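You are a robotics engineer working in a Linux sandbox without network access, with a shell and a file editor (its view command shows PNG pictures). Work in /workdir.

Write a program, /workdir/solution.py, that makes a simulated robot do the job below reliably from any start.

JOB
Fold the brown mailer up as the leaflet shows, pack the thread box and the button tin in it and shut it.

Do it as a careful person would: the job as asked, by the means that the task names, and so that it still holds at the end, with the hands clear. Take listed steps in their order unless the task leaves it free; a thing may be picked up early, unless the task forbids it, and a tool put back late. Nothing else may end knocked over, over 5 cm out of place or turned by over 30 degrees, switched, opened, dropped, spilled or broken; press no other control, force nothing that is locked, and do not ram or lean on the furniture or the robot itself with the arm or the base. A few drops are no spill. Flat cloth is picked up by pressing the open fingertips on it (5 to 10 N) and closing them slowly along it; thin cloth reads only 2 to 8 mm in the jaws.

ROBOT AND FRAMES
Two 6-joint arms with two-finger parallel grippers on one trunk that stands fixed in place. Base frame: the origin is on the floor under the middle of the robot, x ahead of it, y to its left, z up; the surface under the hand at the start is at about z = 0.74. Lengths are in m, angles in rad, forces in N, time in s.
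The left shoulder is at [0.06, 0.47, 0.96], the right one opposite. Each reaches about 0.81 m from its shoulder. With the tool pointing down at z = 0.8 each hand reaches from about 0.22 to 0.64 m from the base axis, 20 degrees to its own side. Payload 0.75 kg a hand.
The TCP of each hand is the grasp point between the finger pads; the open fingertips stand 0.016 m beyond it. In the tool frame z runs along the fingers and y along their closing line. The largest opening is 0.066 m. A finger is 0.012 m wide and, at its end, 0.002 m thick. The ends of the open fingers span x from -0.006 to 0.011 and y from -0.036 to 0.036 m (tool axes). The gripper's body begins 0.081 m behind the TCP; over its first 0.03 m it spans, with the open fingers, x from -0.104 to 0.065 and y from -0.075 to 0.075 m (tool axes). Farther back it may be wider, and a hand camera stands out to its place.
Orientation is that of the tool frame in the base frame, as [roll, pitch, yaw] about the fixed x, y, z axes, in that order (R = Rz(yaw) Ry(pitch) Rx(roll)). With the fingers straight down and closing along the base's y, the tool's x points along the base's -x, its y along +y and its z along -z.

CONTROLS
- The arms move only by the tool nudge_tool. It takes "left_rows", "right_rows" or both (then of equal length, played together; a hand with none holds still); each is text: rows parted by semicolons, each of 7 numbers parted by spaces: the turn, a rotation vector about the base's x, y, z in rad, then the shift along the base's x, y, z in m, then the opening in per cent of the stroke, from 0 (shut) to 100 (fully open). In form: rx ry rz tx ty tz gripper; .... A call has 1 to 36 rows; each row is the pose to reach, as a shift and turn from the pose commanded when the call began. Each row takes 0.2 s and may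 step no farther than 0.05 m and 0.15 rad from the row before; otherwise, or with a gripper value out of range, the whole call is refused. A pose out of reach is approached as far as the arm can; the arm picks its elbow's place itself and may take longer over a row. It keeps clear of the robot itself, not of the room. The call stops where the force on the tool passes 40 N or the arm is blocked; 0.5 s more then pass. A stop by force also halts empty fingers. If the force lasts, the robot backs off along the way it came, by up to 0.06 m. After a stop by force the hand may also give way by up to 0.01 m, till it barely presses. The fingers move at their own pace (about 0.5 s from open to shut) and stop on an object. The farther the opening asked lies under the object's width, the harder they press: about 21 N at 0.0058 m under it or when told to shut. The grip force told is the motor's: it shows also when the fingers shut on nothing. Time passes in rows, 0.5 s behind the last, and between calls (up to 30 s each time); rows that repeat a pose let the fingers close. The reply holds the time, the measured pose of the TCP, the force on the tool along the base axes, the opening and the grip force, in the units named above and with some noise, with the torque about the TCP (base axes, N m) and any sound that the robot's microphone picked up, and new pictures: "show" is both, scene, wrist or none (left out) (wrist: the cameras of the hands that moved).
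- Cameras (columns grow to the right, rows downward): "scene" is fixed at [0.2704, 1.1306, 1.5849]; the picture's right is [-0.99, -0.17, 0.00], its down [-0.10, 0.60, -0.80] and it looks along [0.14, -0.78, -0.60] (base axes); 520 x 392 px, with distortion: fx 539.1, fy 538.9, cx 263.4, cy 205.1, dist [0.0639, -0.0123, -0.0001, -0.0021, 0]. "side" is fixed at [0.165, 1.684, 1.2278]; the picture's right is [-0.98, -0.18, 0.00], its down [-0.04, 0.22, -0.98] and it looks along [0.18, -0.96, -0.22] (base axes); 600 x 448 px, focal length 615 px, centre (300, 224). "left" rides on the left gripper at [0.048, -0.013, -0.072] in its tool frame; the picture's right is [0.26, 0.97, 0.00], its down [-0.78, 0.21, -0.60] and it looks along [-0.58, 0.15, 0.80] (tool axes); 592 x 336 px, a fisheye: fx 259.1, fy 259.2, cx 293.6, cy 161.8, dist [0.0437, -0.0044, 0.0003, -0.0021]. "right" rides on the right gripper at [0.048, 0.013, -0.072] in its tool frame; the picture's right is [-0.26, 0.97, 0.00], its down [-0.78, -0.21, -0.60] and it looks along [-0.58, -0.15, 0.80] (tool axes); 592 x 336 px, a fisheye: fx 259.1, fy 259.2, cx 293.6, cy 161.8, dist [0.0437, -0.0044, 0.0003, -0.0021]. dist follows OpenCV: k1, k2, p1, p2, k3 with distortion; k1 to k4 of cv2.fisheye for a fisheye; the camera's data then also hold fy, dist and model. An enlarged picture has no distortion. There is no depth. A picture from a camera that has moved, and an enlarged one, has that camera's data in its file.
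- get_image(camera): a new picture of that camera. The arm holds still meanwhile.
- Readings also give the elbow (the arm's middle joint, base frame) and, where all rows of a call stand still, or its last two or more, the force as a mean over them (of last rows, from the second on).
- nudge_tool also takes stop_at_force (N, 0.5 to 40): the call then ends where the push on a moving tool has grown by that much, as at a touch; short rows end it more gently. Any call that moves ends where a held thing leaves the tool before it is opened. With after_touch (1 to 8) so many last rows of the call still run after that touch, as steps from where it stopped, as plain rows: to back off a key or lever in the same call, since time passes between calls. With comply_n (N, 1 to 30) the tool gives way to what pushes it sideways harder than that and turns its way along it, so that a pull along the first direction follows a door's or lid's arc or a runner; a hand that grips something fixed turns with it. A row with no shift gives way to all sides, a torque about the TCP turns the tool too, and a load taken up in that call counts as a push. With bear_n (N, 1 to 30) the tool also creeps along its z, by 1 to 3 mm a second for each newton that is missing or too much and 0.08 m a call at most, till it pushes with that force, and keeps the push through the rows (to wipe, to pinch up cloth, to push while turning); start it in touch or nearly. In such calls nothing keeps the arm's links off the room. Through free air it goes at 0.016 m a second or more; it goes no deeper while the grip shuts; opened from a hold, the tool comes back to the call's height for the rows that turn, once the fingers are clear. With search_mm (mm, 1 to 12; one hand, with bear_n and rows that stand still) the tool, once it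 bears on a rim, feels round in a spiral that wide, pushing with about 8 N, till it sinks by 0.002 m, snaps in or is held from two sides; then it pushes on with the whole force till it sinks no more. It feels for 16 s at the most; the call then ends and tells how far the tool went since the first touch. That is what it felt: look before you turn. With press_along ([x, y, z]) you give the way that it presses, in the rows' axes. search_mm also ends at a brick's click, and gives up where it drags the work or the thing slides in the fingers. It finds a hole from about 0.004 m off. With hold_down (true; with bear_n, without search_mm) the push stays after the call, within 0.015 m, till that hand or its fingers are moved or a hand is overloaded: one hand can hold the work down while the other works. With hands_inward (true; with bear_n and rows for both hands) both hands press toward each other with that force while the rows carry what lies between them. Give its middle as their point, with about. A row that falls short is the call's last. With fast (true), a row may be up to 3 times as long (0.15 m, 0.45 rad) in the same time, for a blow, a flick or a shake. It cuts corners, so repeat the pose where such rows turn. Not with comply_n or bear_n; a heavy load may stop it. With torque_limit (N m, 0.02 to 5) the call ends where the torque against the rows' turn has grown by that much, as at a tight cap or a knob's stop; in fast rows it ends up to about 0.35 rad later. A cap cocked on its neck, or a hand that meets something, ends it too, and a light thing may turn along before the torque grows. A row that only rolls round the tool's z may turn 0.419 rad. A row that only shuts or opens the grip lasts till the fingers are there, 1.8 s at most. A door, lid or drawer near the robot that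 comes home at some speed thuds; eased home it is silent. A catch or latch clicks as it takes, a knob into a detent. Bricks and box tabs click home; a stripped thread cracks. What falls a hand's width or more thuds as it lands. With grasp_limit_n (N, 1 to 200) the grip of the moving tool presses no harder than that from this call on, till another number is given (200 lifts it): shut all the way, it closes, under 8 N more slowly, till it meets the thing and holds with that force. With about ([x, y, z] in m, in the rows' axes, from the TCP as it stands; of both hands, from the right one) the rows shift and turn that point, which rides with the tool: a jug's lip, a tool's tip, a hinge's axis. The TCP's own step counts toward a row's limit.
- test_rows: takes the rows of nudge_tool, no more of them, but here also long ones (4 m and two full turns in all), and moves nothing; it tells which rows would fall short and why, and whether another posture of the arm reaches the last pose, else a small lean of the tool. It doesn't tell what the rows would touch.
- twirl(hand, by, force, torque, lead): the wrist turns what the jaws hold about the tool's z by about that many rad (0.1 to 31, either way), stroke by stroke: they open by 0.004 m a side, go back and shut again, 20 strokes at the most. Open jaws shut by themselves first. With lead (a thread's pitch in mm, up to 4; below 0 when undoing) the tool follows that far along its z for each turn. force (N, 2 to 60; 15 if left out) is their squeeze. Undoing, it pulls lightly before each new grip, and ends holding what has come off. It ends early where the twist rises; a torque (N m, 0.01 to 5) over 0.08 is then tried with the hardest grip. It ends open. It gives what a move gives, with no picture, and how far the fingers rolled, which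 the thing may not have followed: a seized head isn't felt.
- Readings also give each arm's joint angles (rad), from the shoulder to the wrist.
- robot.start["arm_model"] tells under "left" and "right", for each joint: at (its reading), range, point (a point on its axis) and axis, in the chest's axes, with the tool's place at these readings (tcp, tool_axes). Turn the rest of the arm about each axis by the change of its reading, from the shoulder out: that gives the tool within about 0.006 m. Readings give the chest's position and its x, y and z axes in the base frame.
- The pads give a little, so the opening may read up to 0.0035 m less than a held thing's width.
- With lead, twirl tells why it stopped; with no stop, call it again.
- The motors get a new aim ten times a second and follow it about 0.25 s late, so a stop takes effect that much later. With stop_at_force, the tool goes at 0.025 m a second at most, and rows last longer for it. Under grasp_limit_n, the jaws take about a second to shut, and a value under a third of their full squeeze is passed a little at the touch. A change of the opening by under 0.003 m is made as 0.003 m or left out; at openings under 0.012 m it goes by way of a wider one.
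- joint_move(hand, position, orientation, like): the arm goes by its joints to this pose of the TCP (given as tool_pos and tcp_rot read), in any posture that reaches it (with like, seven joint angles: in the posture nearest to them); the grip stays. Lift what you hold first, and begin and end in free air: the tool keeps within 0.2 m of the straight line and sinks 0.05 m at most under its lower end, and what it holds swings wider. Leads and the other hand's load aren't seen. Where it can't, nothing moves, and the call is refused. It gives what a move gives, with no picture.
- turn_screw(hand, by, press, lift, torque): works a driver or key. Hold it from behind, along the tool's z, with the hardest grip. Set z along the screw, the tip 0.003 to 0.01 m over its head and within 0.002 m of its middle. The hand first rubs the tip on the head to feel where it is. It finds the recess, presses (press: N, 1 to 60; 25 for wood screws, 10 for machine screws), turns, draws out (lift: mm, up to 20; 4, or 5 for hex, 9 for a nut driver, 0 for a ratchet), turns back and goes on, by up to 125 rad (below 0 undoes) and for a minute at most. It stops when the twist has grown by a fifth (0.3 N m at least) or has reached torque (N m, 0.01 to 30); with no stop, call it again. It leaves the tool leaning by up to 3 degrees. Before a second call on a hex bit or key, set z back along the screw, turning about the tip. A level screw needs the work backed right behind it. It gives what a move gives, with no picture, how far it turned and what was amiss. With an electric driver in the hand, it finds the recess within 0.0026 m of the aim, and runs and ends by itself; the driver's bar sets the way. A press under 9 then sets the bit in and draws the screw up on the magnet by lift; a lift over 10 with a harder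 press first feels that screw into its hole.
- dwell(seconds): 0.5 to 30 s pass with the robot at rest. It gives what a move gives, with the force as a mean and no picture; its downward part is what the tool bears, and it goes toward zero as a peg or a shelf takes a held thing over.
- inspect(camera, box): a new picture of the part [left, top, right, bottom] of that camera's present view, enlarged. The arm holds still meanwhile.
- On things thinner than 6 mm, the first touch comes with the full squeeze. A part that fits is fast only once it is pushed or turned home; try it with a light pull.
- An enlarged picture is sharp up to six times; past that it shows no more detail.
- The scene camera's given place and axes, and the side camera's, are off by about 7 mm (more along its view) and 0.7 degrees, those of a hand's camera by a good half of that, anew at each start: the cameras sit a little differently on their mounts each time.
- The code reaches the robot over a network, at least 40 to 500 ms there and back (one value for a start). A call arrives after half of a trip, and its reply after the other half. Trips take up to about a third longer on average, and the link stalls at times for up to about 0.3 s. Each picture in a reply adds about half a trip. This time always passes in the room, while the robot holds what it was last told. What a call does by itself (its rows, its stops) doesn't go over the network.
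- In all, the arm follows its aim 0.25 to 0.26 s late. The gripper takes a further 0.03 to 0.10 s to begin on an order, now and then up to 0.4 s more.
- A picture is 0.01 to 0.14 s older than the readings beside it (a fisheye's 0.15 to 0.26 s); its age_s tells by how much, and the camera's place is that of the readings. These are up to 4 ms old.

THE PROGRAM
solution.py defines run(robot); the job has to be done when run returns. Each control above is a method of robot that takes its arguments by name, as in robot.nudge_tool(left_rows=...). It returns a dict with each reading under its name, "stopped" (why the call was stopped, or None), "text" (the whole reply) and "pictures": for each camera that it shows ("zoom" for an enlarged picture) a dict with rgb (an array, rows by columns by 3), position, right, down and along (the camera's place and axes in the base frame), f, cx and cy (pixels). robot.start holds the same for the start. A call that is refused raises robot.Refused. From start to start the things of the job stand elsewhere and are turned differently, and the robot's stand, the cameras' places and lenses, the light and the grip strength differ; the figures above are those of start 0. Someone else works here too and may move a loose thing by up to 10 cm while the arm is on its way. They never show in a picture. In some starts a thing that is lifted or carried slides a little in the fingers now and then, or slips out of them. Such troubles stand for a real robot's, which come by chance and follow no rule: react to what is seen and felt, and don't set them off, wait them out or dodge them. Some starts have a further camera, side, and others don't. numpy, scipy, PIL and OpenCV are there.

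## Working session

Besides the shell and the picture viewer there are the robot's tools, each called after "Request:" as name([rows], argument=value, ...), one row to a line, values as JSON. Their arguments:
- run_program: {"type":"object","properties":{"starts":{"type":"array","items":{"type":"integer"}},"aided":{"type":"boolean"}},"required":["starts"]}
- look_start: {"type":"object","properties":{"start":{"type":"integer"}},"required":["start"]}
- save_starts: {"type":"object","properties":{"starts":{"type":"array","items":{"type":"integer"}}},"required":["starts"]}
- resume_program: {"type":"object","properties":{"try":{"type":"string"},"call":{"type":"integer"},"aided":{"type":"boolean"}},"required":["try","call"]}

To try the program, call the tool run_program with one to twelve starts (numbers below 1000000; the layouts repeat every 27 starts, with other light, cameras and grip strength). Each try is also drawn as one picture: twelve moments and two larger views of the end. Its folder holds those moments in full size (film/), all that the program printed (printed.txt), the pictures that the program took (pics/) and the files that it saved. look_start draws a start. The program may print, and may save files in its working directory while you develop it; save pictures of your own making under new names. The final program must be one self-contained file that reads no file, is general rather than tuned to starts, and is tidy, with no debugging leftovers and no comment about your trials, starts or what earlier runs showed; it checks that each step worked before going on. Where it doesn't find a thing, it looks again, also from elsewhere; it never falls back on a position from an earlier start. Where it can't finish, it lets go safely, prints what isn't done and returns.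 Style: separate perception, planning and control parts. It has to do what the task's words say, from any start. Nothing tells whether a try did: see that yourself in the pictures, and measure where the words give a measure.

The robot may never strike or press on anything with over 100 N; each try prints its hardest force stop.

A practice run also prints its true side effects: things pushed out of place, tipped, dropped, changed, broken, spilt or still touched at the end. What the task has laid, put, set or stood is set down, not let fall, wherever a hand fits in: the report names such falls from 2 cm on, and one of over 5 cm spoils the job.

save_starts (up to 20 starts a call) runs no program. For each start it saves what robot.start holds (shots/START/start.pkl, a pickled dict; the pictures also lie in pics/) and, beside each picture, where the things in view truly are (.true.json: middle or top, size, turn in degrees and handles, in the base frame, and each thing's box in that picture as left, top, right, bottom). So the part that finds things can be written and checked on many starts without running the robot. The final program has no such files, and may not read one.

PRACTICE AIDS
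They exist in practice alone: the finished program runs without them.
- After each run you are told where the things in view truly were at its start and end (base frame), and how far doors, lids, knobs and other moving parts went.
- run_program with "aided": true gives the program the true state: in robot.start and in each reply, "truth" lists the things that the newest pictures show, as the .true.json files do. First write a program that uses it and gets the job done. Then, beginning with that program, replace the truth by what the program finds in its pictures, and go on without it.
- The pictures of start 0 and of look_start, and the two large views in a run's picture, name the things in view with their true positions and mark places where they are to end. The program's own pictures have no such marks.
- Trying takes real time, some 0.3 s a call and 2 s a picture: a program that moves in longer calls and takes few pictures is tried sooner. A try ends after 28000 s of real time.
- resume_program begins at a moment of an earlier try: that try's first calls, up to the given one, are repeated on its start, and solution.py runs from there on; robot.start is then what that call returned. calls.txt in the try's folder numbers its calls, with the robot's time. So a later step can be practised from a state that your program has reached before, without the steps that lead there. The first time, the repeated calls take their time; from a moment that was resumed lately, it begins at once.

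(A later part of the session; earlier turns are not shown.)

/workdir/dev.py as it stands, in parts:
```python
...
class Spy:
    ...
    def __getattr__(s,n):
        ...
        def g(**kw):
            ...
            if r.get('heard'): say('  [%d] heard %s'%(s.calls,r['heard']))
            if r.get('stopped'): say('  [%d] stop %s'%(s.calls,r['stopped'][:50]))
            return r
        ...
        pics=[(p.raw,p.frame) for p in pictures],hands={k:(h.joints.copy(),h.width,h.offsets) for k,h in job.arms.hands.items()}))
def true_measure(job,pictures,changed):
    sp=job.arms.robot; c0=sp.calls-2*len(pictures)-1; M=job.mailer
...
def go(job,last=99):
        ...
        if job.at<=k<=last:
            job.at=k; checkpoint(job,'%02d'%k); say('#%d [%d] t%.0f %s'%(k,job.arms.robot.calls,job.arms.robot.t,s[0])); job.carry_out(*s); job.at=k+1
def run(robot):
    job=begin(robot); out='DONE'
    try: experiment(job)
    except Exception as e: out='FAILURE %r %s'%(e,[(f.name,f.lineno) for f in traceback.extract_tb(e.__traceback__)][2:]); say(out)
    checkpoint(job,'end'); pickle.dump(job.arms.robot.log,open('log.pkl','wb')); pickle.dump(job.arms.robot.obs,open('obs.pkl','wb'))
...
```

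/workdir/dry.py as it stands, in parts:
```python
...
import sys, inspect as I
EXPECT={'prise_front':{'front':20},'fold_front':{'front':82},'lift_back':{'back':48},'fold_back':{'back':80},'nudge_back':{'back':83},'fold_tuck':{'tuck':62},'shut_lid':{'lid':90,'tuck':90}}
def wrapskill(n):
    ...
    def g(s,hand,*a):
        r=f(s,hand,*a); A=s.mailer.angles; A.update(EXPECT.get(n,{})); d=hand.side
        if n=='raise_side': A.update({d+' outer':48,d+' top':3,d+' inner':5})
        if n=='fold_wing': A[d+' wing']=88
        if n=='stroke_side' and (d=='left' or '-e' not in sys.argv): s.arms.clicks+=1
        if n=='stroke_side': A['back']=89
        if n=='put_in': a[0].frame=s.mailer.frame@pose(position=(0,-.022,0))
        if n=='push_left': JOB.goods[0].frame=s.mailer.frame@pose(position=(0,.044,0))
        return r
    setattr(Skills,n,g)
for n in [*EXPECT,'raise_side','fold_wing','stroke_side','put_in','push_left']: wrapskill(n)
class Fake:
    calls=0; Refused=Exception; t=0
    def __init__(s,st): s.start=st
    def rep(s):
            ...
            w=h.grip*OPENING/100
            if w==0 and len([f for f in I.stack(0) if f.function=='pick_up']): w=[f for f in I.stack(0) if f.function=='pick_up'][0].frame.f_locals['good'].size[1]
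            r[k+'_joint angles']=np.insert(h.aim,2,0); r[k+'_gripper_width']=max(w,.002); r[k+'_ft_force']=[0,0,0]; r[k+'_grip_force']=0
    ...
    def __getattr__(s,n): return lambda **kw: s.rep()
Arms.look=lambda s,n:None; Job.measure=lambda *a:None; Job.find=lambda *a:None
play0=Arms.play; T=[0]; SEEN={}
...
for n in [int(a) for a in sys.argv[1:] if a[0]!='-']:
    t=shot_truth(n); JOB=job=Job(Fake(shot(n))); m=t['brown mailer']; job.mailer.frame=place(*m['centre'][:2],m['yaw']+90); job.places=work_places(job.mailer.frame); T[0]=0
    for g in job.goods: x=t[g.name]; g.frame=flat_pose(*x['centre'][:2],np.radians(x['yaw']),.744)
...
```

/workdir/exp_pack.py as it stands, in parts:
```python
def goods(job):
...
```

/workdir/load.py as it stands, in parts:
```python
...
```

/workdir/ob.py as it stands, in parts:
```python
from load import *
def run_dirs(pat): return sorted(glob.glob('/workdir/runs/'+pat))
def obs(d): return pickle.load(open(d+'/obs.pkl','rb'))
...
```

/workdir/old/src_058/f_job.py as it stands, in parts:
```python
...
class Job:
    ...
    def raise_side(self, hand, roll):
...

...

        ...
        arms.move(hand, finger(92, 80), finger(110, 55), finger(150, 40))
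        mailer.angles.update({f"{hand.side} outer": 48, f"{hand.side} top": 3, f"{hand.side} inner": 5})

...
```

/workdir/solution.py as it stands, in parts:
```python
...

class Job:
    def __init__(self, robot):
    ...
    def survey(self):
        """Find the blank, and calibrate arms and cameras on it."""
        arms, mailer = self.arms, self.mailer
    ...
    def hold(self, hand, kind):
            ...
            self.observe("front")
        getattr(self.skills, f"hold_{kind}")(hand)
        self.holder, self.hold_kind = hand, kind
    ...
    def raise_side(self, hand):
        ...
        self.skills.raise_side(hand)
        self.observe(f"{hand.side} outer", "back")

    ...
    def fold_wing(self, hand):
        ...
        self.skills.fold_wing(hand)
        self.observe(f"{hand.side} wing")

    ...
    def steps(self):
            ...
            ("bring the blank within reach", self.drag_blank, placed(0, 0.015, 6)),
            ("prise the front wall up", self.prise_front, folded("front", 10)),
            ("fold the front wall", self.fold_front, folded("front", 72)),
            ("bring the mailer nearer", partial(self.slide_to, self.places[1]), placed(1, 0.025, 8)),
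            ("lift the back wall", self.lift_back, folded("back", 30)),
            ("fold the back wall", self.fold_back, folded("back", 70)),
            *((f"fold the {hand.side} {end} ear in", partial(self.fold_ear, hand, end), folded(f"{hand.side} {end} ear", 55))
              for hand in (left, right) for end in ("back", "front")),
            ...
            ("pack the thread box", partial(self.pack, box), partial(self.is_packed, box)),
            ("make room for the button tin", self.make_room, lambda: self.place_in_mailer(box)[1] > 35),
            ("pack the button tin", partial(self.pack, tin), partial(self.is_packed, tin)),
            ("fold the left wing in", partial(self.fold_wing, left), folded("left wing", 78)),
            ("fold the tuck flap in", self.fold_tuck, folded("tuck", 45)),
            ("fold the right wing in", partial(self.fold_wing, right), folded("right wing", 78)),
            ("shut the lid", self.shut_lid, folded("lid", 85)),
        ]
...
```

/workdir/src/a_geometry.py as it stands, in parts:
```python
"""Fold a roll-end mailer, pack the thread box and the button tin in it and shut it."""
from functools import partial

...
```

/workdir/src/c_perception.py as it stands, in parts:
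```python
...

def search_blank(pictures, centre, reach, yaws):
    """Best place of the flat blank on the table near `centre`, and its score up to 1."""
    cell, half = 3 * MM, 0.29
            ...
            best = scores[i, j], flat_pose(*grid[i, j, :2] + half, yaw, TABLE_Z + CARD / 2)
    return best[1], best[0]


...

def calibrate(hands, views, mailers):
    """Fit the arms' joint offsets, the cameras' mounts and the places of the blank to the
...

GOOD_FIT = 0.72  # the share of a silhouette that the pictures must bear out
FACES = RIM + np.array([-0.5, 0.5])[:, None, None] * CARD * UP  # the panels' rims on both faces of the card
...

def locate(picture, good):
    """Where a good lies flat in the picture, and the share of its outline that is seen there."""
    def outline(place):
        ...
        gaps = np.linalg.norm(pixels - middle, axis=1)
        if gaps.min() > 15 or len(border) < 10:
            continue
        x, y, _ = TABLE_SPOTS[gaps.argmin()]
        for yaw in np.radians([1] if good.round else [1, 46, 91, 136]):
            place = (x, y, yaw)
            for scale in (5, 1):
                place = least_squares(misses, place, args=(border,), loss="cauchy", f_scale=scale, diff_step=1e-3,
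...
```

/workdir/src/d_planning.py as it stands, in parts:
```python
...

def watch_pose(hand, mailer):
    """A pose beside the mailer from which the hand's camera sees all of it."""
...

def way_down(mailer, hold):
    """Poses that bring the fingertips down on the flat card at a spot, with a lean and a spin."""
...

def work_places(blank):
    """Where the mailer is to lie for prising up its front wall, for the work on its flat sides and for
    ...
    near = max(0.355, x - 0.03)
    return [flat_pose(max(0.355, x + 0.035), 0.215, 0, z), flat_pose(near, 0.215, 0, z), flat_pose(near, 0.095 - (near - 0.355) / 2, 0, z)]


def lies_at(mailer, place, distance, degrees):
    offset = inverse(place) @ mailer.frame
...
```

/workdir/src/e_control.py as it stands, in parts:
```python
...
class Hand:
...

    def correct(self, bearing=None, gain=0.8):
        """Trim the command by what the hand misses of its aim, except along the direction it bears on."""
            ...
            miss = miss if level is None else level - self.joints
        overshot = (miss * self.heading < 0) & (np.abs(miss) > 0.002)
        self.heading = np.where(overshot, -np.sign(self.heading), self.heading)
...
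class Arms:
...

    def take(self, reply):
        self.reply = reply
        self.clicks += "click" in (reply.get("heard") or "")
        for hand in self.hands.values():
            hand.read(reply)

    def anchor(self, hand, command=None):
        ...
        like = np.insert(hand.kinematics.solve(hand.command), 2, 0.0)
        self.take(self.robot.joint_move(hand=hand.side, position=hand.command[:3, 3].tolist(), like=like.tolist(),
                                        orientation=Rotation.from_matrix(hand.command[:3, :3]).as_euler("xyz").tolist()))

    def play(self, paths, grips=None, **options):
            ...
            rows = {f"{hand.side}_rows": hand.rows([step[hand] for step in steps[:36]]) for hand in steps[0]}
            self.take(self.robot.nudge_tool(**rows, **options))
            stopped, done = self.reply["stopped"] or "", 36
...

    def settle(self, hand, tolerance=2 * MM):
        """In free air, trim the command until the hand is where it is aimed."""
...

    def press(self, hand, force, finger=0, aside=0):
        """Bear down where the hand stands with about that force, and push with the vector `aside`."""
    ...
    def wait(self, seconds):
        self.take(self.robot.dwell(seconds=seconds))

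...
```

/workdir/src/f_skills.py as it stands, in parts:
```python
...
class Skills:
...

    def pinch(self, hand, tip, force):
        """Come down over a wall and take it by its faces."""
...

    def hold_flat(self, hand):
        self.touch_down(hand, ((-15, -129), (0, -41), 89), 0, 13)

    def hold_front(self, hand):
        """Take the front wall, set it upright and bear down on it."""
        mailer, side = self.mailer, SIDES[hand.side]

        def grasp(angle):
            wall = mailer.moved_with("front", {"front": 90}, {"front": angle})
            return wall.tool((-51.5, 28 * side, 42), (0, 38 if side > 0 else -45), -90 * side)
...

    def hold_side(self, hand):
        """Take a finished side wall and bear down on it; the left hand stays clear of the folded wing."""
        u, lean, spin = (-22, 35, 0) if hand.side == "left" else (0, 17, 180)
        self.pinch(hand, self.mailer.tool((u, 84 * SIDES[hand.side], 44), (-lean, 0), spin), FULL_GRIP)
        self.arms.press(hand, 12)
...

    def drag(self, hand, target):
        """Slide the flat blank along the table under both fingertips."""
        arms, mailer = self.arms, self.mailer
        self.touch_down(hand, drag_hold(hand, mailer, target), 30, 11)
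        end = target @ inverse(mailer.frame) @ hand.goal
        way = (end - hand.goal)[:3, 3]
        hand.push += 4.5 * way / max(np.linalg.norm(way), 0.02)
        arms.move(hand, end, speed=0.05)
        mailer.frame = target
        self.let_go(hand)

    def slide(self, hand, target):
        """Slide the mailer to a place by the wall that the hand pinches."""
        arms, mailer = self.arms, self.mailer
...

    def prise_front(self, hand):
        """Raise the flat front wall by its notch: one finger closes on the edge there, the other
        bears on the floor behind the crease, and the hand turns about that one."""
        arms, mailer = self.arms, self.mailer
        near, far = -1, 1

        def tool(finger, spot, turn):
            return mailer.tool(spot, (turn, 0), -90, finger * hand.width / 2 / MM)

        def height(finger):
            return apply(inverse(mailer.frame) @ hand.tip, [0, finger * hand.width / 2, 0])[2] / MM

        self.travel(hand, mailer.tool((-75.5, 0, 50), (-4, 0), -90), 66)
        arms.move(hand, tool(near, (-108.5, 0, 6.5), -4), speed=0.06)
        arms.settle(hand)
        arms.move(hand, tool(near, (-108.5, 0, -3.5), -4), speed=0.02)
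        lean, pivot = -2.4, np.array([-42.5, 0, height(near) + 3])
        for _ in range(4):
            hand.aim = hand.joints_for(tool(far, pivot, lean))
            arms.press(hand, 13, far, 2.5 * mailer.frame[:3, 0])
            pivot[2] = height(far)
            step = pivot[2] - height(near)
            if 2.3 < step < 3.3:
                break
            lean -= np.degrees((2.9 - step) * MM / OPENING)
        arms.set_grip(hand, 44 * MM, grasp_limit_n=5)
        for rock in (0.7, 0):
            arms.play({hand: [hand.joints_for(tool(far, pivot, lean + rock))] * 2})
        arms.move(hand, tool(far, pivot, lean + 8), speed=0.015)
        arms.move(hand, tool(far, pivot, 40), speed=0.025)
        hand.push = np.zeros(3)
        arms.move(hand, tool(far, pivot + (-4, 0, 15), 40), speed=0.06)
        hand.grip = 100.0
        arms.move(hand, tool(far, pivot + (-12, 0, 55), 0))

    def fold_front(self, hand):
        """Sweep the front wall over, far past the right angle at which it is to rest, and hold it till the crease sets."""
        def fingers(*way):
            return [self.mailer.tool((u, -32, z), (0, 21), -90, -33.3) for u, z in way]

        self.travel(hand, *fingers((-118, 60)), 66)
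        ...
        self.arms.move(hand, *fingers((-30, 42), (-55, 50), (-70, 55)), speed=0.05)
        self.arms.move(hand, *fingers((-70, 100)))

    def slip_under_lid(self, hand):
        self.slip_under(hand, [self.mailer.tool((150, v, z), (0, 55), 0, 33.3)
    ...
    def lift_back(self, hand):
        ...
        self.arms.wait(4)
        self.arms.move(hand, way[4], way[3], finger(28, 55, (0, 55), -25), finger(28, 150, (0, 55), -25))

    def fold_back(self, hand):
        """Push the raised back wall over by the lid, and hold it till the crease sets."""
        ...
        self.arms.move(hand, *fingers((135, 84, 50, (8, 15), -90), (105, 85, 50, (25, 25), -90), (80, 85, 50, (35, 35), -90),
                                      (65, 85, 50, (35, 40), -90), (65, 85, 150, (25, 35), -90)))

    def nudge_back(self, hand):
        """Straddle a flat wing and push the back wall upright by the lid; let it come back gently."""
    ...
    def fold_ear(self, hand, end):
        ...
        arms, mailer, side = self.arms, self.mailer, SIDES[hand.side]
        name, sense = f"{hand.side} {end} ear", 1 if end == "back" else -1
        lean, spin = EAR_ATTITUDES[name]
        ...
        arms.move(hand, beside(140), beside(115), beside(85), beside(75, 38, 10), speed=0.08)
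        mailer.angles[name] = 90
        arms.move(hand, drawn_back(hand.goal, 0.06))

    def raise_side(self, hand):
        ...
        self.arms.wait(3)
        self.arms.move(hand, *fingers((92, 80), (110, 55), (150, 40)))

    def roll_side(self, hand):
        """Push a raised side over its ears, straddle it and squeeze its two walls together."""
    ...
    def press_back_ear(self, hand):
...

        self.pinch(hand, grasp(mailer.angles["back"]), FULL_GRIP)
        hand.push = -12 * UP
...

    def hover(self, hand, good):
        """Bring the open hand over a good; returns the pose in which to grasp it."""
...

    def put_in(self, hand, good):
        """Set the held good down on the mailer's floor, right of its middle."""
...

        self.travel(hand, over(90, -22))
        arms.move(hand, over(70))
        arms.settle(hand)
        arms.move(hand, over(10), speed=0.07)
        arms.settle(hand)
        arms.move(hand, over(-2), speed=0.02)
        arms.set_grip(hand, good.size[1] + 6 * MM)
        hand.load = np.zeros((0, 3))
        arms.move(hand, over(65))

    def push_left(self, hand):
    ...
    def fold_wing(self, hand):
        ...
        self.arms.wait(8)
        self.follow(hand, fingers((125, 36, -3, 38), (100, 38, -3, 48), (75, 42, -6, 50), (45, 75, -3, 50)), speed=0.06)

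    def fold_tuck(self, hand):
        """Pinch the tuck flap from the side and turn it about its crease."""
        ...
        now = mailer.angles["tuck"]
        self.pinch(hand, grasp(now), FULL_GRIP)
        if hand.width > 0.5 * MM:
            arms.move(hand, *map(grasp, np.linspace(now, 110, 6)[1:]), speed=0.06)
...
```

```bash
cd /workdir; python3 - <<'E'
p='src/c_perception.py'; s=open(p).read()
s=s.replace('''def locate(picture, good):
    """Where a good lies flat in the picture, and the share of its outline that is seen there."""''','''def locate(picture, good, table_edge):
    """Where a good lies flat on the table, and the share of its outline that is seen there."""''')
s=s.replace('''        if gaps.min() > 15 or len(border) < 10:
            continue
        x, y, _ = TABLE_SPOTS[gaps.argmin()]
''','''        x, y, _ = TABLE_SPOTS[gaps.argmin()]
        if gaps.min() > 15 or len(border) < 10 or x < table_edge:
            continue
''')
open(p,'w').write(s)

p='src/d_planning.py'; s=open(p).read()
old=s[s.index('def watch_pose'):s.index('def way_down')]
new='''def watch_poses(hand, mailer):
    """Poses beside the mailer from which the hand's camera sees all of it, the best first."""
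    side, (x, y) = SIDES[hand.side], mailer.frame[:2, 3]
    poses = [pose(attitude((15, 45 * side), -15 * side), (x + 0.01, y + 0.125 * side, TABLE_Z + 0.21)),
             pose(attitude((0, 15 * side), -50 * side), (np.clip(x - 0.05, 0.28, 0.34), y + 0.2 * side, TABLE_Z + 0.225)),
             rest_pose(hand)]
    return [tip for tip in poses if hand.margin(tip) > 0.08]


def look_down_pose(hand, spot):
    """A pose that shows a spot on the table to the hand's camera, clear of its fingers."""
    way = np.append(unit((hand.kinematics.shoulder - spot)[:2]), 0)
    rotations = [attitude(lean * way[:2], spin) for lean in (15, 30, 45) for spin in (180, 90 * SIDES[hand.side])]
    return easiest([drawn_back(pose(rotation, spot), 0.19) for rotation in rotations], hand.margin)


def front_grasp(hand, mailer, angle):
    """The pose in which a hand straddles the front wall, when this stands at that angle."""
    side = SIDES[hand.side]
    return mailer.tool((-51.5 - 48 / np.tan(np.radians(angle)), 28 * side, 42), (0, 38 if side > 0 else -45), -90 * side)


def front_ease(hand, mailer, target):
    grasp = front_grasp(hand, mailer, mailer.angles["front"])
    return ease(hand, [drawn_back(grasp, 0.045), grasp, front_grasp(hand, Mailer(target), 90)])


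'''
s=s.replace(old,new)
s=s.replace("max(0.355, x + 0.035)","max(0.355, x + 0.04)")
s=s.rstrip()+'''

SEARCH_SPOTS = np.array([(x, y, TABLE_Z) for x, y in ((0.4, -0.2), (0.33, -0.07), (0.5, -0.1), (0.5, -0.33), (0.3, -0.35), (0.36, 0.1))])


'''
open(p,'w').write(s)

p='src/e_control.py'; s=open(p).read()
old=s[s.index('    def settle(self'):s.index('    def press(self')]
new='''    def settle(self, hand, bearing=np.zeros(3)):
        """Trim the command until the hand is where it is aimed, except along the direction it bears on."""
        for _ in range(2):
            miss = (hand.tip - hand.goal)[:3, 3]
            if np.linalg.norm(miss - bearing * (bearing @ miss)) < 2 * MM:
                break
            hand.correct(bearing)
            self.play({hand: [hand.aim]})

'''
s=s.replace(old,new)
old=s[s.index('    def correct(self'):s.index('        overshot =')]
new='''    def correct(self, bearing, gain=0.8):
        """Trim the command by what the hand misses of its aim, except along the direction it bears on."""
        level = self.joints_for(shifted(self.goal, bearing * (bearing @ (self.tip - self.goal)[:3, 3])))
        miss = (self.aim if level is None else level) - self.joints
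'''
s=s.replace(old,new)
s=s.replace('''    def take(self, reply):
        self.reply = reply
        self.clicks += "click" in (reply.get("heard") or "")
        for hand in self.hands.values():
            hand.read(reply)
''','''    def call(self, control, **arguments):
        """Use one of the robot's moving controls and take in its readings."""
        try:
            self.reply = getattr(self.robot, control)(**arguments)
        except self.robot.Refused as refusal:
            raise Stopped(f"a move was refused: {refusal}") from refusal
        self.clicks += "click" in (self.reply.get("heard") or "")
        for hand in self.hands.values():
            hand.read(self.reply)
''')
s=s.replace('''        self.take(self.robot.joint_move(hand=hand.side, position=hand.command[:3, 3].tolist(), like=like.tolist(),
                                        orientation=Rotation.from_matrix(hand.command[:3, :3]).as_euler("xyz").tolist()))''','''        self.call("joint_move", hand=hand.side, position=hand.command[:3, 3].tolist(), like=like.tolist(),
                  orientation=Rotation.from_matrix(hand.command[:3, :3]).as_euler("xyz").tolist())''')
s=s.replace('self.take(self.robot.nudge_tool(**rows, **options))','self.call("nudge_tool", **rows, **options)')
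s=s.replace('self.take(self.robot.dwell(seconds=seconds))','self.call("dwell", seconds=seconds)')
open(p,'w').write(s)

p='src/f_skills.py'; s=open(p).read()
def sub(a,b,new):
    global s
    s=s[:s.index(a)]+new+s[s.index(b,s.index(a)+5):]
sub('    def pinch(','    def hold_flat','''    def pinch(self, hand, force, *way):
        """Come down over a wall and take it by its faces."""
        self.travel(hand, drawn_back(way[0], 0.045), 32)
        self.arms.settle(hand)
        self.arms.move(hand, *way, speed=0.06)
        self.arms.set_grip(hand, 0, grasp_limit_n=force)
        if hand.width < 0.6 * MM:
            raise Failure("the fingers shut on nothing")

''')
sub('    def hold_front','    def hold_side','''    def hold_front(self, hand):
        """Take the front wall, which sets it upright."""
        self.pinch(hand, 15, *(front_grasp(hand, self.mailer, angle) for angle in (self.mailer.angles["front"], 90)))
        self.mailer.angles["front"] = 88

''')
s=s.replace("self.pinch(hand, self.mailer.tool((u, 84 * SIDES[hand.side], 44), (-lean, 0), spin), FULL_GRIP)","self.pinch(hand, FULL_GRIP, self.mailer.tool((u, 84 * SIDES[hand.side], 44), (-lean, 0), spin))")
s=s.replace('self.pinch(hand, grasp(mailer.angles["back"]), FULL_GRIP)','self.pinch(hand, FULL_GRIP, grasp(mailer.angles["back"]))')
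s=s.replace('''        self.pinch(hand, grasp(now), FULL_GRIP)
        if hand.width > 0.5 * MM:
            arms.move(hand, *map(grasp, np.linspace(now, 110, 6)[1:]), speed=0.06)
            arms.wait(4)
            arms.move(hand, grasp(85), grasp(65), speed=0.08)
''','''        self.pinch(hand, FULL_GRIP, grasp(now))
        arms.move(hand, *map(grasp, np.linspace(now, 110, 6)[1:]), speed=0.06)
        arms.wait(4)
        arms.move(hand, grasp(85), grasp(65), speed=0.08)
        mailer.angles["tuck"] = 61
''')
sub('    def drag(','    def slide','''    def drag(self, hand, target):
        """Slide the flat blank along the table under both fingertips, which slip by a third in a turn."""
        arms, mailer = self.arms, self.mailer
        self.touch_down(hand, drag_hold(hand, mailer, target), 30, 11)
        end = target @ inverse(mailer.frame) @ hand.goal
        way, turn = (end - hand.goal)[:3, 3], rotvec(end[:3, :3] @ hand.goal[:3, :3].T)
        hand.push += 3.5 * way / max(np.linalg.norm(way), 0.02)
        arms.move(hand, turn_about(end[:3, 3], turn / 2) @ end, speed=0.05)
        arms.settle(hand, UP)
        mailer.frame = target
        self.let_go(hand)

''')
s=s.replace('''        """Slide the mailer to a place by the wall that the hand pinches."""''','''        """Slide the mailer to a place by the wall that the hand pinches, and bear down on it there."""''')
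sub('    def prise_front','    def fold_front','''    def prise_front(self, hand):
        """Raise the flat front wall by its edge: one finger closes on the edge, the other bears
        on the floor behind the crease, and the hand turns about that one."""
        arms, mailer = self.arms, self.mailer
        near, far = -1, 1

        def tool(finger, u, z, turn):
            return mailer.tool((u, 24, z), (turn, 0), -90, finger * hand.width / 2 / MM)

        def height(finger):
            return apply(inverse(mailer.frame) @ hand.tip, [0, finger * hand.width / 2, 0])[2] / MM

        self.travel(hand, mailer.tool((-84, 24, 50), (-4, 0), -90), 66)
        arms.move(hand, tool(near, -117, 6.5, -4), speed=0.06)
        arms.settle(hand)
        arms.move(hand, tool(near, -117, -3, -4), speed=0.02)
        table = height(near)
        arms.move(hand, tool(near, -116, table + 0.5, -4), tool(near, -109.5, table + 0.5, -4), speed=0.015)
        arms.settle(hand, UP)
        lean, pivot = -2.4, table + 3
        for _ in range(4):
            hand.aim = hand.joints_for(tool(far, -43.5, pivot, lean))
            arms.press(hand, 11, far, 2 * mailer.frame[:3, 0])
            pivot = height(far)
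            step = pivot - height(near)
            if 2.3 < step < 3.3:
                break
            lean -= np.degrees((2.9 - step) * MM / OPENING)
        arms.set_grip(hand, 50 * MM, grasp_limit_n=5)
        if hand.width > 56 * MM:
            for rock in (0.7, 0):
                arms.play({hand: [hand.joints_for(tool(far, -43.5, pivot, lean + rock))] * 2})
            arms.move(hand, tool(far, -43.5, pivot, lean + 8), speed=0.015)
            lean = 40
            arms.move(hand, tool(far, -43.5, pivot, lean), speed=0.025)
            mailer.angles["front"] = 19
        hand.push = np.zeros(3)
        arms.move(hand, tool(far, -47, pivot + 15, lean), speed=0.06)
        hand.grip = 100.0
        arms.move(hand, tool(far, -55, pivot + 55, 0))

''')
s=s.replace('''        self.arms.move(hand, *fingers((-70, 100)))
''','''        self.arms.move(hand, *fingers((-70, 100)))
        self.mailer.angles["front"] = 82
''')
s=s.replace('''finger(28, 150, (0, 55), -25))
''','''finger(28, 150, (0, 55), -25))
        self.mailer.angles["back"] = 42
''')
s=s.replace('''(65, 85, 150, (25, 35), -90)))
''','''(65, 85, 150, (25, 35), -90)))
        self.mailer.angles.update({"back": 83, "lid": 4})
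''')
s=s.replace('''        mailer.angles[name] = 90
''','''        mailer.angles.update({name: 88, end: min(mailer.angles[end], 76)})
''')
s=s.replace('''        self.arms.move(hand, *fingers((92, 80), (110, 55), (150, 40)))
''','''        self.arms.move(hand, *fingers((92, 80), (110, 55), (150, 40)))
        self.mailer.angles[f"{hand.side} outer"] = 48
''')
s=s.replace('''(45, 75, -3, 50)), speed=0.06)
''','''(45, 75, -3, 50)), speed=0.06)
        self.mailer.angles[f"{hand.side} wing"] = 87
''')
s=s.replace('''        self.follow(hand, [on_lid(90, 5, 66, 60)], speed=0.04)
''','''        self.follow(hand, [on_lid(90, 5, 66, 60)], speed=0.04)
        mailer.angles.update({"lid": 90, "tuck": 90})
''')
sub('    def hover(','    def put_in','''    def pick_up(self, hand, good):
        arms, grasp = self.arms, choose_grasp(hand, good)
        self.travel(hand, shifted(grasp, 0.035 * UP), 66)
        arms.settle(hand)
        arms.move(hand, grasp, speed=0.05)
        arms.set_grip(hand, good.size[1] + 4 * MM)
        arms.set_grip(hand, 0, grasp_limit_n=10)
        if not good.fills(hand.width):
            raise Failure(f"the fingers missed the {good.name}")
        hand.load = apply(inverse(grasp) @ good.frame, good.rims)
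        arms.move(hand, shifted(grasp, 0.05 * UP))

''')
s=s.replace('''        self.travel(hand, over(90, -22))
        arms.move(hand, over(70))
''','''        self.travel(hand, over(90, -22))
        if not good.fills(hand.width):
            hand.load = np.zeros((0, 3))
            raise Failure(f"the {good.name} slipped from the fingers")
        arms.move(hand, over(70))
''')
s=s.replace('''        hand.load = np.zeros((0, 3))
        arms.move(hand, over(65))
''','''        hand.load, good.frame = np.zeros((0, 3)), self.mailer.frame @ pose(position=(0, -22 * MM, CARD / 2))
        arms.move(hand, over(65))
''')
open(p,'w').write(s)
E
cat > src/g_job.py <<'E'

# ---------------------------------------------------------------- the job

class Job:
    """Decides what to do next from what it sees, and checks each step."""

    def __init__(self, robot):
        self.arms = Arms(robot)
        self.mailer = Mailer(None)
        self.skills = Skills(self.arms, self.mailer)
        self.goods = [Good("thread box", (80, 46, 18), "red", False), Good("button tin", (53, 53, 17), "blue", True)]
        self.places, self.table_edge = None, None
        self.holder, self.hold_kind = None, None

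    # Looking

    def survey(self):
        """Find the blank, and calibrate arms and cameras on it."""
        arms, mailer = self.arms, self.mailer
        for side, hand in arms.hands.items():
            found = find_mount(Picture(arms.robot.start["pictures"][side]), hand.mount)
            if found is not None:
                hand.seen_mount, hand.mount_weight = found
            hand.mount = hand.seen_mount
            arms.anchor(hand)
        arms.play({hand: hand.swing([hand.joints_for(rest_pose(hand))]) for hand in arms.hands.values()})
        for _ in range(3):
            before = arms.look_over_scene()
            pictures = [before] + [arms.look(hand) for hand in arms.hands.values()]
            mailer.frame = search_blank(pictures, (0.35, 0.1), 0.25, np.radians(np.arange(-60, 61, 4)))
            self.table_edge = self.table_edge or mailer.frame[0, 3] - 0.1
            views = {hand: self.view_blank(hand) for hand in arms.hands.values()}
            if min(map(len, views.values())) >= 3 and not blank_has_moved(before, arms.look_over_scene(), mailer):
                mailer.frame = calibrate(views, mailer.frame)
                self.places = work_places(self.table_edge)
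                return
        raise Failure("the flat mailer is not to be seen")

    def view_blank(self, hand):
        """A hand's views of the blank from several postures."""
        views, frame = [], self.mailer.frame
        for tip in survey_poses(hand, frame):
            self.skills.travel(hand, tip)
            picture = self.arms.look(hand)
            yaws = rotvec(frame[:3, :3])[2] + np.radians(np.arange(-9, 10, 3))
            fit = fit_blank(picture, search_blank([picture], frame[:2, 3], 0.05, yaws))
            if fit is not None:
                views.append((hand.joints.copy(), *fit))
        self.skills.travel(hand, rest_pose(hand))
        return views

    def observe(self, *changed):
        """Measure the mailer's place and creases with the free hands' cameras; while in doubt, look again from elsewhere."""
        hands = [hand for hand in self.arms.hands.values() if hand is not self.holder and not len(hand.load)]
        pictures = []
        for tips in zip(*(watch_poses(hand, self.mailer) for hand in hands)):
            for hand, tip in zip(hands, tips):
                self.skills.travel(hand, tip, 66)
            pictures += map(self.arms.look, hands)
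            if self.measure(pictures, changed):
                return
        raise Failure("the mailer is not to be made out")

    def measure(self, pictures, changed):
        seen, fit = track(pictures, self.mailer, changed)
        if fit > GOOD_FIT:
            self.mailer.frame, self.mailer.angles = seen.frame, seen.angles
        return fit > GOOD_FIT

    def sees(self, good, share):
        """Whether the right hand's camera shows so much of a good's outline; its place is noted even if it shows less."""
        frame, seen = locate(self.arms.look(self.arms.right), good, self.table_edge)
        good.frame = frame if seen > 0.3 else None
        return seen > share

    def find(self, good):
        """Look for a good where it was last seen, then all over the table."""
        for spot in ([] if good.frame is None else [good.frame[:3, 3]]) + list(SEARCH_SPOTS):
            for _ in range(2):
                self.skills.travel(self.arms.right, look_down_pose(self.arms.right, spot), 66)
                if self.sees(good, 0.6):
                    return
                if good.frame is None:
                    break
                spot = good.frame[:3, 3]
        raise Failure(f"the {good.name} is not to be found")

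    # Holding and placing the mailer

    def release(self):
        if self.holder is not None:
            hand, self.holder = self.holder, None
            self.skills.let_go(hand)

    def hold(self, hand, kind, place):
        """Take hold of the mailer; a hand that has its front wall also slides it to the place."""
        if (self.holder, self.hold_kind) != (hand, kind):
            self.free_hands()
            getattr(self.skills, f"hold_{kind}")(hand)
            self.holder, self.hold_kind = hand, kind
        if kind == "front":
            self.skills.slide(hand, place)
        expected = self.mailer.frame
        self.observe()
        if not lies_at(self.mailer, expected, 0.014, 8):
            self.free_hands()

    def free_hands(self, *changed):
        if self.holder is not None:
            self.release()
            self.observe(*changed)

    def bring(self, place, hand):
        """Move the mailer to a place, with this hand if it can."""
        if self.mailer.angles["front"] < 60:
            self.free_hands()
            self.skills.drag(self.arms.left, place)
            self.observe()
        else:
            hand = easiest([hand, self.arms.other(hand)], lambda hand: front_ease(hand, self.mailer, place), 0.1)
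            self.hold(hand, "front", place)

    def prepare(self, place, holder, kind, exactly):
        """Have the mailer lie at a place, held by that hand in that way."""
        for _ in range(6):
            if not lies_at(self.mailer, place, *((0.01, 4) if exactly else (0.02, 8))):
                self.bring(place, holder or self.arms.left)
            elif holder is None:
                return self.free_hands()
            elif (self.holder, self.hold_kind) != (holder, kind):
                self.hold(holder, kind, place)
                exactly = False
            else:
                return
        raise Failure("the mailer does not stay in its place")

    def recover(self):
        """After a move that went wrong, draw both hands back and see how things stand."""
        self.holder = None
        for hand in self.arms.hands.values():
            self.skills.withdraw(hand)
        self.observe(*CREASES)

    # Steps

    def prise_front(self):
        self.skills.prise_front(self.arms.left)
        self.observe("front")

    def fold_front(self):
        self.skills.fold_front(self.arms.left)
        self.observe("front")

    def lift_back(self):
        self.skills.slip_under_lid(self.arms.left)
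        self.release()
        self.skills.hold_flat(self.arms.right)
        self.holder, self.hold_kind = self.arms.right, "flat"
        self.skills.lift_back(self.arms.left)
        self.observe("back")

    def fold_back(self):
        self.skills.fold_back(self.arms.left)
        self.observe("back", "lid")

    def fold_ear(self, hand, end):
        self.skills.fold_ear(hand, end)
        self.observe(f"{hand.side} {end} ear", end)

    def raise_side(self, hand):
        self.skills.raise_side(hand)
        self.observe(f"{hand.side} outer")

    def roll_side(self, hand):
        """Roll a side in till its tab clicks. It can only do so while the back wall stands upright."""
        arms, skills, other = self.arms, self.skills, self.arms.other(hand)
        if self.mailer.angles["back"] < 86:
            skills.nudge_back(hand)
            self.observe("back")
        clicks = arms.clicks
        skills.roll_side(hand)
        if arms.clicks == clicks:
            skills.stroke_side(hand)
        if arms.clicks == clicks:
            self.release()
            skills.press_back_ear(other)
            self.holder, self.hold_kind = other, "ear"
        if arms.clicks == clicks:
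            skills.stroke_side(hand)
        skills.let_go(hand)
        self.observe(f"{hand.side} outer", f"{hand.side} top", f"{hand.side} inner", "back")

    def pack(self, good):
        hand = self.arms.right
        if not len(hand.load):
            self.find(good)
            self.skills.travel(hand, shifted(choose_grasp(hand, good), 0.08 * UP), 66)
            if not self.sees(good, 0.6):
                self.find(good)
            self.skills.pick_up(hand, good)
        self.observe()
        self.skills.put_in(hand, good)
        self.observe()
        self.sees(good, 0.3)

    def make_room(self):
        self.skills.push_left(self.arms.right)
        self.observe()
        self.sees(self.goods[0], 0.3)

    def fold_wing(self, hand):
        self.skills.fold_wing(hand)
        self.free_hands(f"{hand.side} wing")

    def fold_tuck(self):
        self.skills.fold_tuck(self.arms.right)
        self.observe("tuck")

    def shut_lid(self):
        self.skills.shut_lid(self.arms.left)
        self.observe("lid", "tuck")

    def place_in_mailer(self, good):
        return np.full(3, np.inf) if good.frame is None else apply(inverse(self.mailer.frame), good.frame[:3, 3]) / MM

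    def is_packed(self, good):
        return (np.abs(self.place_in_mailer(good)[:2]) < (30, 62)).all()

    def steps(self):
        """The job in the leaflet's order."""
        left, right, (box, tin) = self.arms.left, self.arms.right, self.goods

        def folded(least, *names):
            return lambda: all(self.mailer.angles[name] > least for name in names)

        def ears(hand, holder, kind):
            return [Step(f"fold the {hand.side} {end} ear in", partial(self.fold_ear, hand, end),
                         folded(55, f"{hand.side} {end} ear"), 1, holder, kind) for end in ("back", "front")]

        def side(hand, holder, place):
            return [Step(f"raise the {hand.side} side", partial(self.raise_side, hand),
                         folded(30, f"{hand.side} outer"), place, holder, "front"),
                    Step(f"roll the {hand.side} side in", partial(self.roll_side, hand),
                         folded(75, f"{hand.side} outer"), 2, holder, "front")]

        return [
            Step("prise the front wall up", self.prise_front, folded(10, "front"), 0, right, "flat"),
            Step("fold the front wall", self.fold_front, folded(72, "front"), 0, right, "flat"),
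            Step("lift the back wall", self.lift_back, folded(28, "back"), 1, right, "front"),
            Step("fold the back wall", self.fold_back, folded(72, "back"), 1, right, "flat"),
            *ears(left, right, "flat"),
            *ears(right, left, "front"),
            *side(right, left, 1),
            *side(left, right, 2),
            Step("pack the thread box", partial(self.pack, box), partial(self.is_packed, box), 2),
            Step("make room for the button tin", self.make_room, lambda: 33 < self.place_in_mailer(box)[1] < 62, 2),
            Step("pack the button tin", partial(self.pack, tin), partial(self.is_packed, tin), 2),
            Step("fold the left wing in", partial(self.fold_wing, left), folded(76, "left wing"), 2, right, "side"),
            Step("fold the tuck flap in", self.fold_tuck, folded(45, "tuck"), 2, left, "side"),
            Step("fold the right wing in", partial(self.fold_wing, right), folded(76, "right wing"), 2, left, "side"),
            Step("shut the lid", self.shut_lid, folded(84, "lid"), 2),
        ]

    def carry_out(self, step):
        """Try a step till it is seen to be done."""
        trouble = "it did not hold"
        for attempt in range(4):
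            if step.done():
                return
            try:
                self.prepare(self.places[step.place], step.holder, step.hold_kind, attempt > 0)
                step.act()
            except Failure as failure:
                trouble = failure
                self.recover()
        if not step.done():
            raise Failure(trouble)
E
python3 - <<'E'
import os; os.chdir('/workdir')
p='src/g_job.py'; s=open(p).read()
s=s.replace('''class Job:''','''Step = namedtuple("Step", "purpose act done place holder hold_kind", defaults=(None, None))


class Job:''',1); open(p,'w').write(s)
p='src/a_geometry.py'; s=open(p).read()
s=s.replace("from functools import partial","from collections import namedtuple\nfrom functools import partial"); open(p,'w').write(s)

p='src/e_control.py'; s=open(p).read()
s=s.rstrip()+'''

    def look_over_scene(self):
        picture = Picture(self.robot.get_image(camera="scene")["pictures"]["scene"])
        picture.hide(self.left.parts() + self.right.parts())
        return picture


'''
open(p,'w').write(s)

p='src/f_skills.py'; s=open(p).read()
s=s.replace('''    def drag(self''','''    def withdraw(self, hand):
        """Get a hand clear of the work from wherever it stands; it keeps a good that it carries."""
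        if hand.width < 0.03:
            hand.load = np.zeros((0, 3))
        try:
            if len(hand.load):
                self.arms.move(hand, shifted(hand.goal, 0.05 * UP), speed=0.05)
            elif hand.goal[2, 3] < TABLE_Z + 0.2:
                self.let_go(hand)
        except Failure:
            self.arms.anchor(hand)

    def drag(self''',1); open(p,'w').write(s)

p='src/d_planning.py'; s=open(p).read()
old=s[s.index('def work_places'):s.index('def lies_at')]
new='''def work_places(table_edge):
    """Where the mailer is to lie for prising up its front wall, for the work on its flat sides and for
    the rest: clear of the platform, the table's edge and the tray, and within both hands' reach."""
    far, near = max(0.355, table_edge + 0.14), max(0.355, table_edge + 0.07)
    return [flat_pose(x, y, 0, TABLE_Z + CARD / 2) for x, y in ((far, 0.215), (near, 0.215), (near, 0.095 - (near - 0.355) / 2))]


'''
s=s.replace(old,new); open(p,'w').write(s)

p='src/c_perception.py'; s=open(p).read()
s=s.replace('''near `centre`, and its score up to 1."""''','''near `centre`."""''').replace("    return best[1], best[0]\n","    return best[1]\n")
old=s[s.index('def calibrate'):s.index('GOOD_FIT =')]
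new='''def calibrate(views, blank):
    """Fit the arms' joint offsets, the cameras' mounts and the place of the blank to each hand's views,
    which are tuples of joint angles, the camera's pose and its covariance. Returns the place."""
    slack = np.diag(np.square([0.003] * 3 + [0.0008] * 3))
    weights = {hand: [np.linalg.cholesky(np.linalg.inv(view[2] + slack)).T for view in views[hand]] for hand in views}

    def place(x):
        return blank @ flat_pose(*x[24:])

    def misses(x):
        out = [x[24:] / [0.2, 0.2, 0.2, 0.003]]
        for hand, arm in zip(views, x[:24].reshape(2, 12)):
            out += [arm[:6] / [0.012, 0.012, 0.012, 0.04, 0.04, 0.04], hand.mount_weight @ arm[6:]]
            for (joints, camera, _), weight in zip(views[hand], weights[hand]):
                miss = inverse(place(x) @ camera) @ hand.kinematics.forward(joints + arm[:6]) @ hand.seen_mount @ twist(arm[6:])
                out.append(weight @ np.r_[rotvec(miss[:3, :3]), miss[:3, 3]])
        return np.concatenate(out)

    fit = least_squares(misses, np.zeros(28), loss="soft_l1", f_scale=2.0, x_scale=0.01)
    for hand, arm in zip(views, fit.x[:24].reshape(2, 12)):
        hand.offsets, hand.mount = arm[:6], hand.seen_mount @ twist(arm[6:])
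    return place(fit.x)


def blank_has_moved(before, after, mailer):
    """Whether two pictures of one fixed camera show the blank's border in different places."""
    points = apply(mailer.frame, np.vstack([BORDER + depth * MM * BORDER_NORMALS for depth in range(-30, 31, 3)]))
    return np.mean(card_evidence(before, points) * card_evidence(after, points) < -0.5) > 0.015


'''
s=s.replace(old,new); open(p,'w').write(s)
p='src/g_job.py'; s=open(p).read()
s=s.replace("                self.places = work_places(self.table_edge)\n","                self.places = work_places(self.table_edge, mailer.frame[2, 3])\n"); open(p,'w').write(s)
p='src/d_planning.py'; s=open(p).read()
s=s.replace("def work_places(table_edge):","def work_places(table_edge, z):").replace("flat_pose(x, y, 0, TABLE_Z + CARD / 2) for x, y in ((far","flat_pose(x, y, 0, z) for x, y in ((far"); open(p,'w').write(s)
E
```

```text
(no output)
```

```bash
cd /workdir; python3 - <<'E'
s=open('dev.py').read()
a=s.index('def true_measure'); b=s.index('def run(robot)')
s=s[:a]+'''def since(job,n):
    sp=job.arms.robot; return fresh(job,[e['call'] for e in sp.log if e['fn']=='get_image'][-n]-1)
measure0,sees0,recover0,track0,locate0=Job.measure,Job.sees,Job.recover,track,locate
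LAST={}
def track(*a): LAST['t']=track0(*a); return LAST['t']
def locate(p,*a): LAST['p']=p; LAST['l']=locate0(p,*a); return LAST['l']
def measure(job,pictures,changed):
    sp=job.arms.robot; T=since(job,len(pictures)); record(job,pictures,'mailer',changed,T); old=dict(job.mailer.angles)
    ok=measure0(job,pictures,changed); m,q=LAST['t']; t=T.get('brown mailer'); A=angles_of(T); yaw=np.degrees(rotvec(m.frame[:3,:3])[2]); few=len(changed)<9
    say(' O[%d] q%.2f (%.0f %.0f y%.0f)'%(sp.calls,q,*m.frame[:2,3]*1000,yaw),'d(%.0f %.0f %.0f)'%(*(m.frame[:2,3]-t['centre'][:2])*1000,yaw-t['yaw']-90) if t else '','t%.0f'%t['tilt'] if t and t['tilt']>2 else '',
        ' '.join('%s=%.0f/%s'%(sh(n),a,'%.0f'%A[n] if n in A else '?') for n,a in m.angles.items() if (few and n in changed) or abs(a-old[n])>4 or abs(a-A.get(n,a))>5))
    return ok
def sees(job,good,share):
    ok=sees0(job,good,share); T=since(job,1); record(job,[LAST['p']],'good',good.name,T); t=T.get(good.name); f,q=LAST['l']
    say(' G[%d]'%job.arms.robot.calls,good.name,'q%.2f'%q,'' if good.frame is None else 'uv(%.0f %.0f)'%tuple(job.place_in_mailer(good)[:2]),
        '' if t is None else 'z%.0f t%.0f'%(t['centre'][2]*1000,t['tilt']),'' if t is None or f is None else 'd(%.0f %.0f %.0f)'%(*(f[:2,3]-t['centre'][:2])*1000,0 if good.round else (np.degrees(rotvec(f[:3,:3])[2])-t['yaw']+90)%180-90))
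    return ok
def trouble(e): return '%s %s'%(str(e)[:90],' '.join('%s:%d'%(f.name,f.lineno) for f in traceback.extract_tb(e.__traceback__)[1:] if f.name not in('play','move','follow','line')))
def recover(job):
    import sys; say(' RECOVER[%d]'%job.arms.robot.calls,trouble(sys.exc_info()[1]))
    if STRICT: raise RuntimeError('strict')
    recover0(job)
STRICT=False
Job.measure,Job.sees,Job.recover=measure,sees,recover
def go(job,last=99):
    if job.places is None: job.survey(); job.observe()
    for k,s in enumerate(job.steps()):
        if job.at<=k<=last:
            job.at=k; checkpoint(job,'%02d'%k); say('#%d [%d] t%.0f %s'%(k,job.arms.robot.calls,job.arms.robot.t,s[0])); job.carry_out(s); job.at=k+1
'''+s[b:]
s=s.replace("out='FAILURE %r %s'%(e,[(f.name,f.lineno) for f in traceback.extract_tb(e.__traceback__)][2:])","out='FAILURE %s %s'%(type(e).__name__,trouble(e))")
s=s.replace("if r.get('stopped'): say('  [%d] stop %s'%(s.calls,r['stopped'][:50]))","if r.get('stopped'): say('  [%d] %s'%(s.calls,'(left tool)' if 'left the tool' in r['stopped'] else r['stopped'][11:70]))")
open('dev.py','w').write(s)
s=open('dry.py').read()
s=s.replace("EXPECT={'prise_front':{'front':20},'fold_front':{'front':82},'lift_back':{'back':48},'fold_back':{'back':80},'nudge_back':{'back':83},'fold_tuck':{'tuck':62},'shut_lid':{'lid':90,'tuck':90}}","EXPECT={'nudge_back':{'back':83}}")
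s=s.replace("        if n=='raise_side': A.update({d+' outer':48,d+' top':3,d+' inner':5})\n        if n=='fold_wing': A[d+' wing']=88\n","        if n=='fold_ear': A[a[0]]=70\n").replace("        if n=='put_in': a[0].frame=s.mailer.frame@pose(position=(0,-.022,0))\n","")
s=s.replace("'raise_side','fold_wing','stroke_side','put_in','push_left'","'fold_ear','stroke_side','push_left'")
s=s.replace("if w==0 and len([f for f in I.stack(0) if f.function=='pick_up']): w=[f for f in I.stack(0) if f.function=='pick_up'][0].frame.f_locals['good'].size[1]","fs={f.function:f.frame for f in I.stack(0)}\n            if w==0 and 'pack' in fs: w=fs['pack'].f_locals['good'].size[1]\n            if 'prise_front' in fs and k=='left': w=.065")
s=s.replace("Job.measure=lambda *a:None; Job.find=lambda *a:None","Job.measure=lambda *a:True; Job.sees=lambda *a:True\ndef rec(job): raise\nJob.recover=rec")
s=s.replace("job.places=work_places(job.mailer.frame)","job.places=work_places(m['centre'][0]-.1,.7415)").replace("job.carry_out(*s)","job.carry_out(s)").replace("Refused=Exception","Refused=KeyError")
open('dry.py','w').write(s)
E
(python3 dry.py 8 4 > a1.txt 2>&1 &); python3 dry.py 20 -c -e; cat a1.txt
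```

```text
  0 drag 1171 T left margin 0.65 gap 8 
  3 fold_back 1280  left margin 0.29 gap 77 rail/LW:-1
  3 fold_back 1284  left margin 0.40 gap 86 rail/tuck:-1 rail/LW:3
  4 fold_ear 1314 T left margin 0.65 gap 234 f-/LW:3 f+/LW:2
  4 fold_ear 1317  left margin 0.65 gap 182 cam/LW:1
  6 fold_ear 1317  right margin 0.13 gap 101 d405/RW:2
  9 roll_side 1346  right margin 0.31 gap 13 
  9 roll_side 1349  right margin 0.26 gap 35 rail/RI:1
  11 roll_side 1349  left margin 0.46 gap 39 rail/LI:1
  13 observe 1549 T right margin 0.39 gap 79 cam/tuck:4
  18 shut_lid 1480  left margin 0.59 gap 6 
  18 shut_lid 1481  left margin 0.67 gap 4 
  18 shut_lid 1482  left margin 0.66 gap 50 rail/tuck:-1
  18 shut_lid 1483  left margin 0.74 gap 50 rail/tuck:-1
  18 shut_lid 1486  left margin 0.76 gap 39 rail/tuck:-1
20 done 636 s
  6 fold_ear 1317  right margin 0.08 gap 99 
  7 fold_ear 1317  right margin 0.06 gap 99 
  7 fold_ear 1319  right margin 0.08 gap 99 
8 done 631 s
4 done 613 s
```

```bash
cd /workdir; cat > t.py <<'E'
from sim import *
Z=Mailer(np.eye(4)); F=place(.355,.215)
way=[(25, 95, 150, (20, 55), -60),(25, 95, 50, (20, 55), -60), (55, 95, 50, (20, 55), -60), (75, 95, 50, (25, 50), -70),(92, 93, 50, (28, 40), -80), (105, 90, 50, (25, 25), -90), (122, 87, 50, (15, 18), -90),(135, 84, 50, (8, 15), -90), (152, 82, 50, (0, 10), -90),
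(135, 84, 50, (8, 15), -90), (105, 85, 50, (25, 25), -90), (80, 85, 50, (35, 35), -90),(65, 85, 50, (35, 40), -90), (65, 85, 150, (25, 35), -90)]
for k,(a,r,v,l,s) in enumerate(way):
    w=max(a,42 if k<9 else 84); A={'front':82,'back':min(w,140),'lid':max(0,w-140)*2}
    T=F@Z.tool(behind_back_wall(a,r,v,4),l,s); print(a,'%.2f %.2f'%(H['left'].margin(T),H['left'].margin(shifted(T,[.03,0,0]))),fmt({k:d for k,d in contacts('left',T,0,F,A,14).items() if k[0][0]!='f' or 'wing' in k[1]}))
E
python3 t.py; grep -n '"back"\|back' runs/059_start20/say.txt | head -3; python3 lg2.py 059_start20 left 175 180
```

```text
25 0.28 0.20 
25 0.29 0.21 f-/LW:-1 cam/LW:6 rail/LW:-1
55 0.46 0.38 f+/LW:1 f-/LW:-1 cam/LW:11 rail/LW:1
75 0.54 0.46 f+/LW:7 f-/LW:-1 cam/LW:7 rail/LW:6
92 0.62 0.54 f+/LW:13 f-/LW:1 cam/LW:8 rail/tuck:10
105 0.72 0.64 f-/LW:8 rail/tuck:3
122 0.85 0.78 f-/LW:13 rail/tuck:12
135 0.74 0.79 
152 0.51 0.56 
135 0.74 0.79 
105 0.70 0.63 f-/LW:8 rail/tuck:1
80 0.48 0.39 f-/LW:8 rail/tuck:10
65 0.40 0.30 
65 0.55 0.47 
16:#4 [132] t259 lift the back wall
19: O[174] (357 203 741 y-5 t0) front=82 back=40
20:#5 [174] t332 fold the back wall
175 travel l (139 148 35.9) miss(0 -2 -1) F(-9 -2 3) w4.0 g0  
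176 fold_back l (-13 50 48.3) miss(6 -0 6) F(4 -0 8) w0.0 g19  
177 wait  (-14 50 47.2) miss(5 -0 5) F(4 0 3) w0.0 g19  
178 fold_back l (90 152 72.4) miss(-1 2 -3) F(13 1 -4) w0.0 g19  
179 travel l (-41 220 219.1) (-87 174 229.8) miss(3 2 -0) F(7 1 2) w66.0 g0  
```

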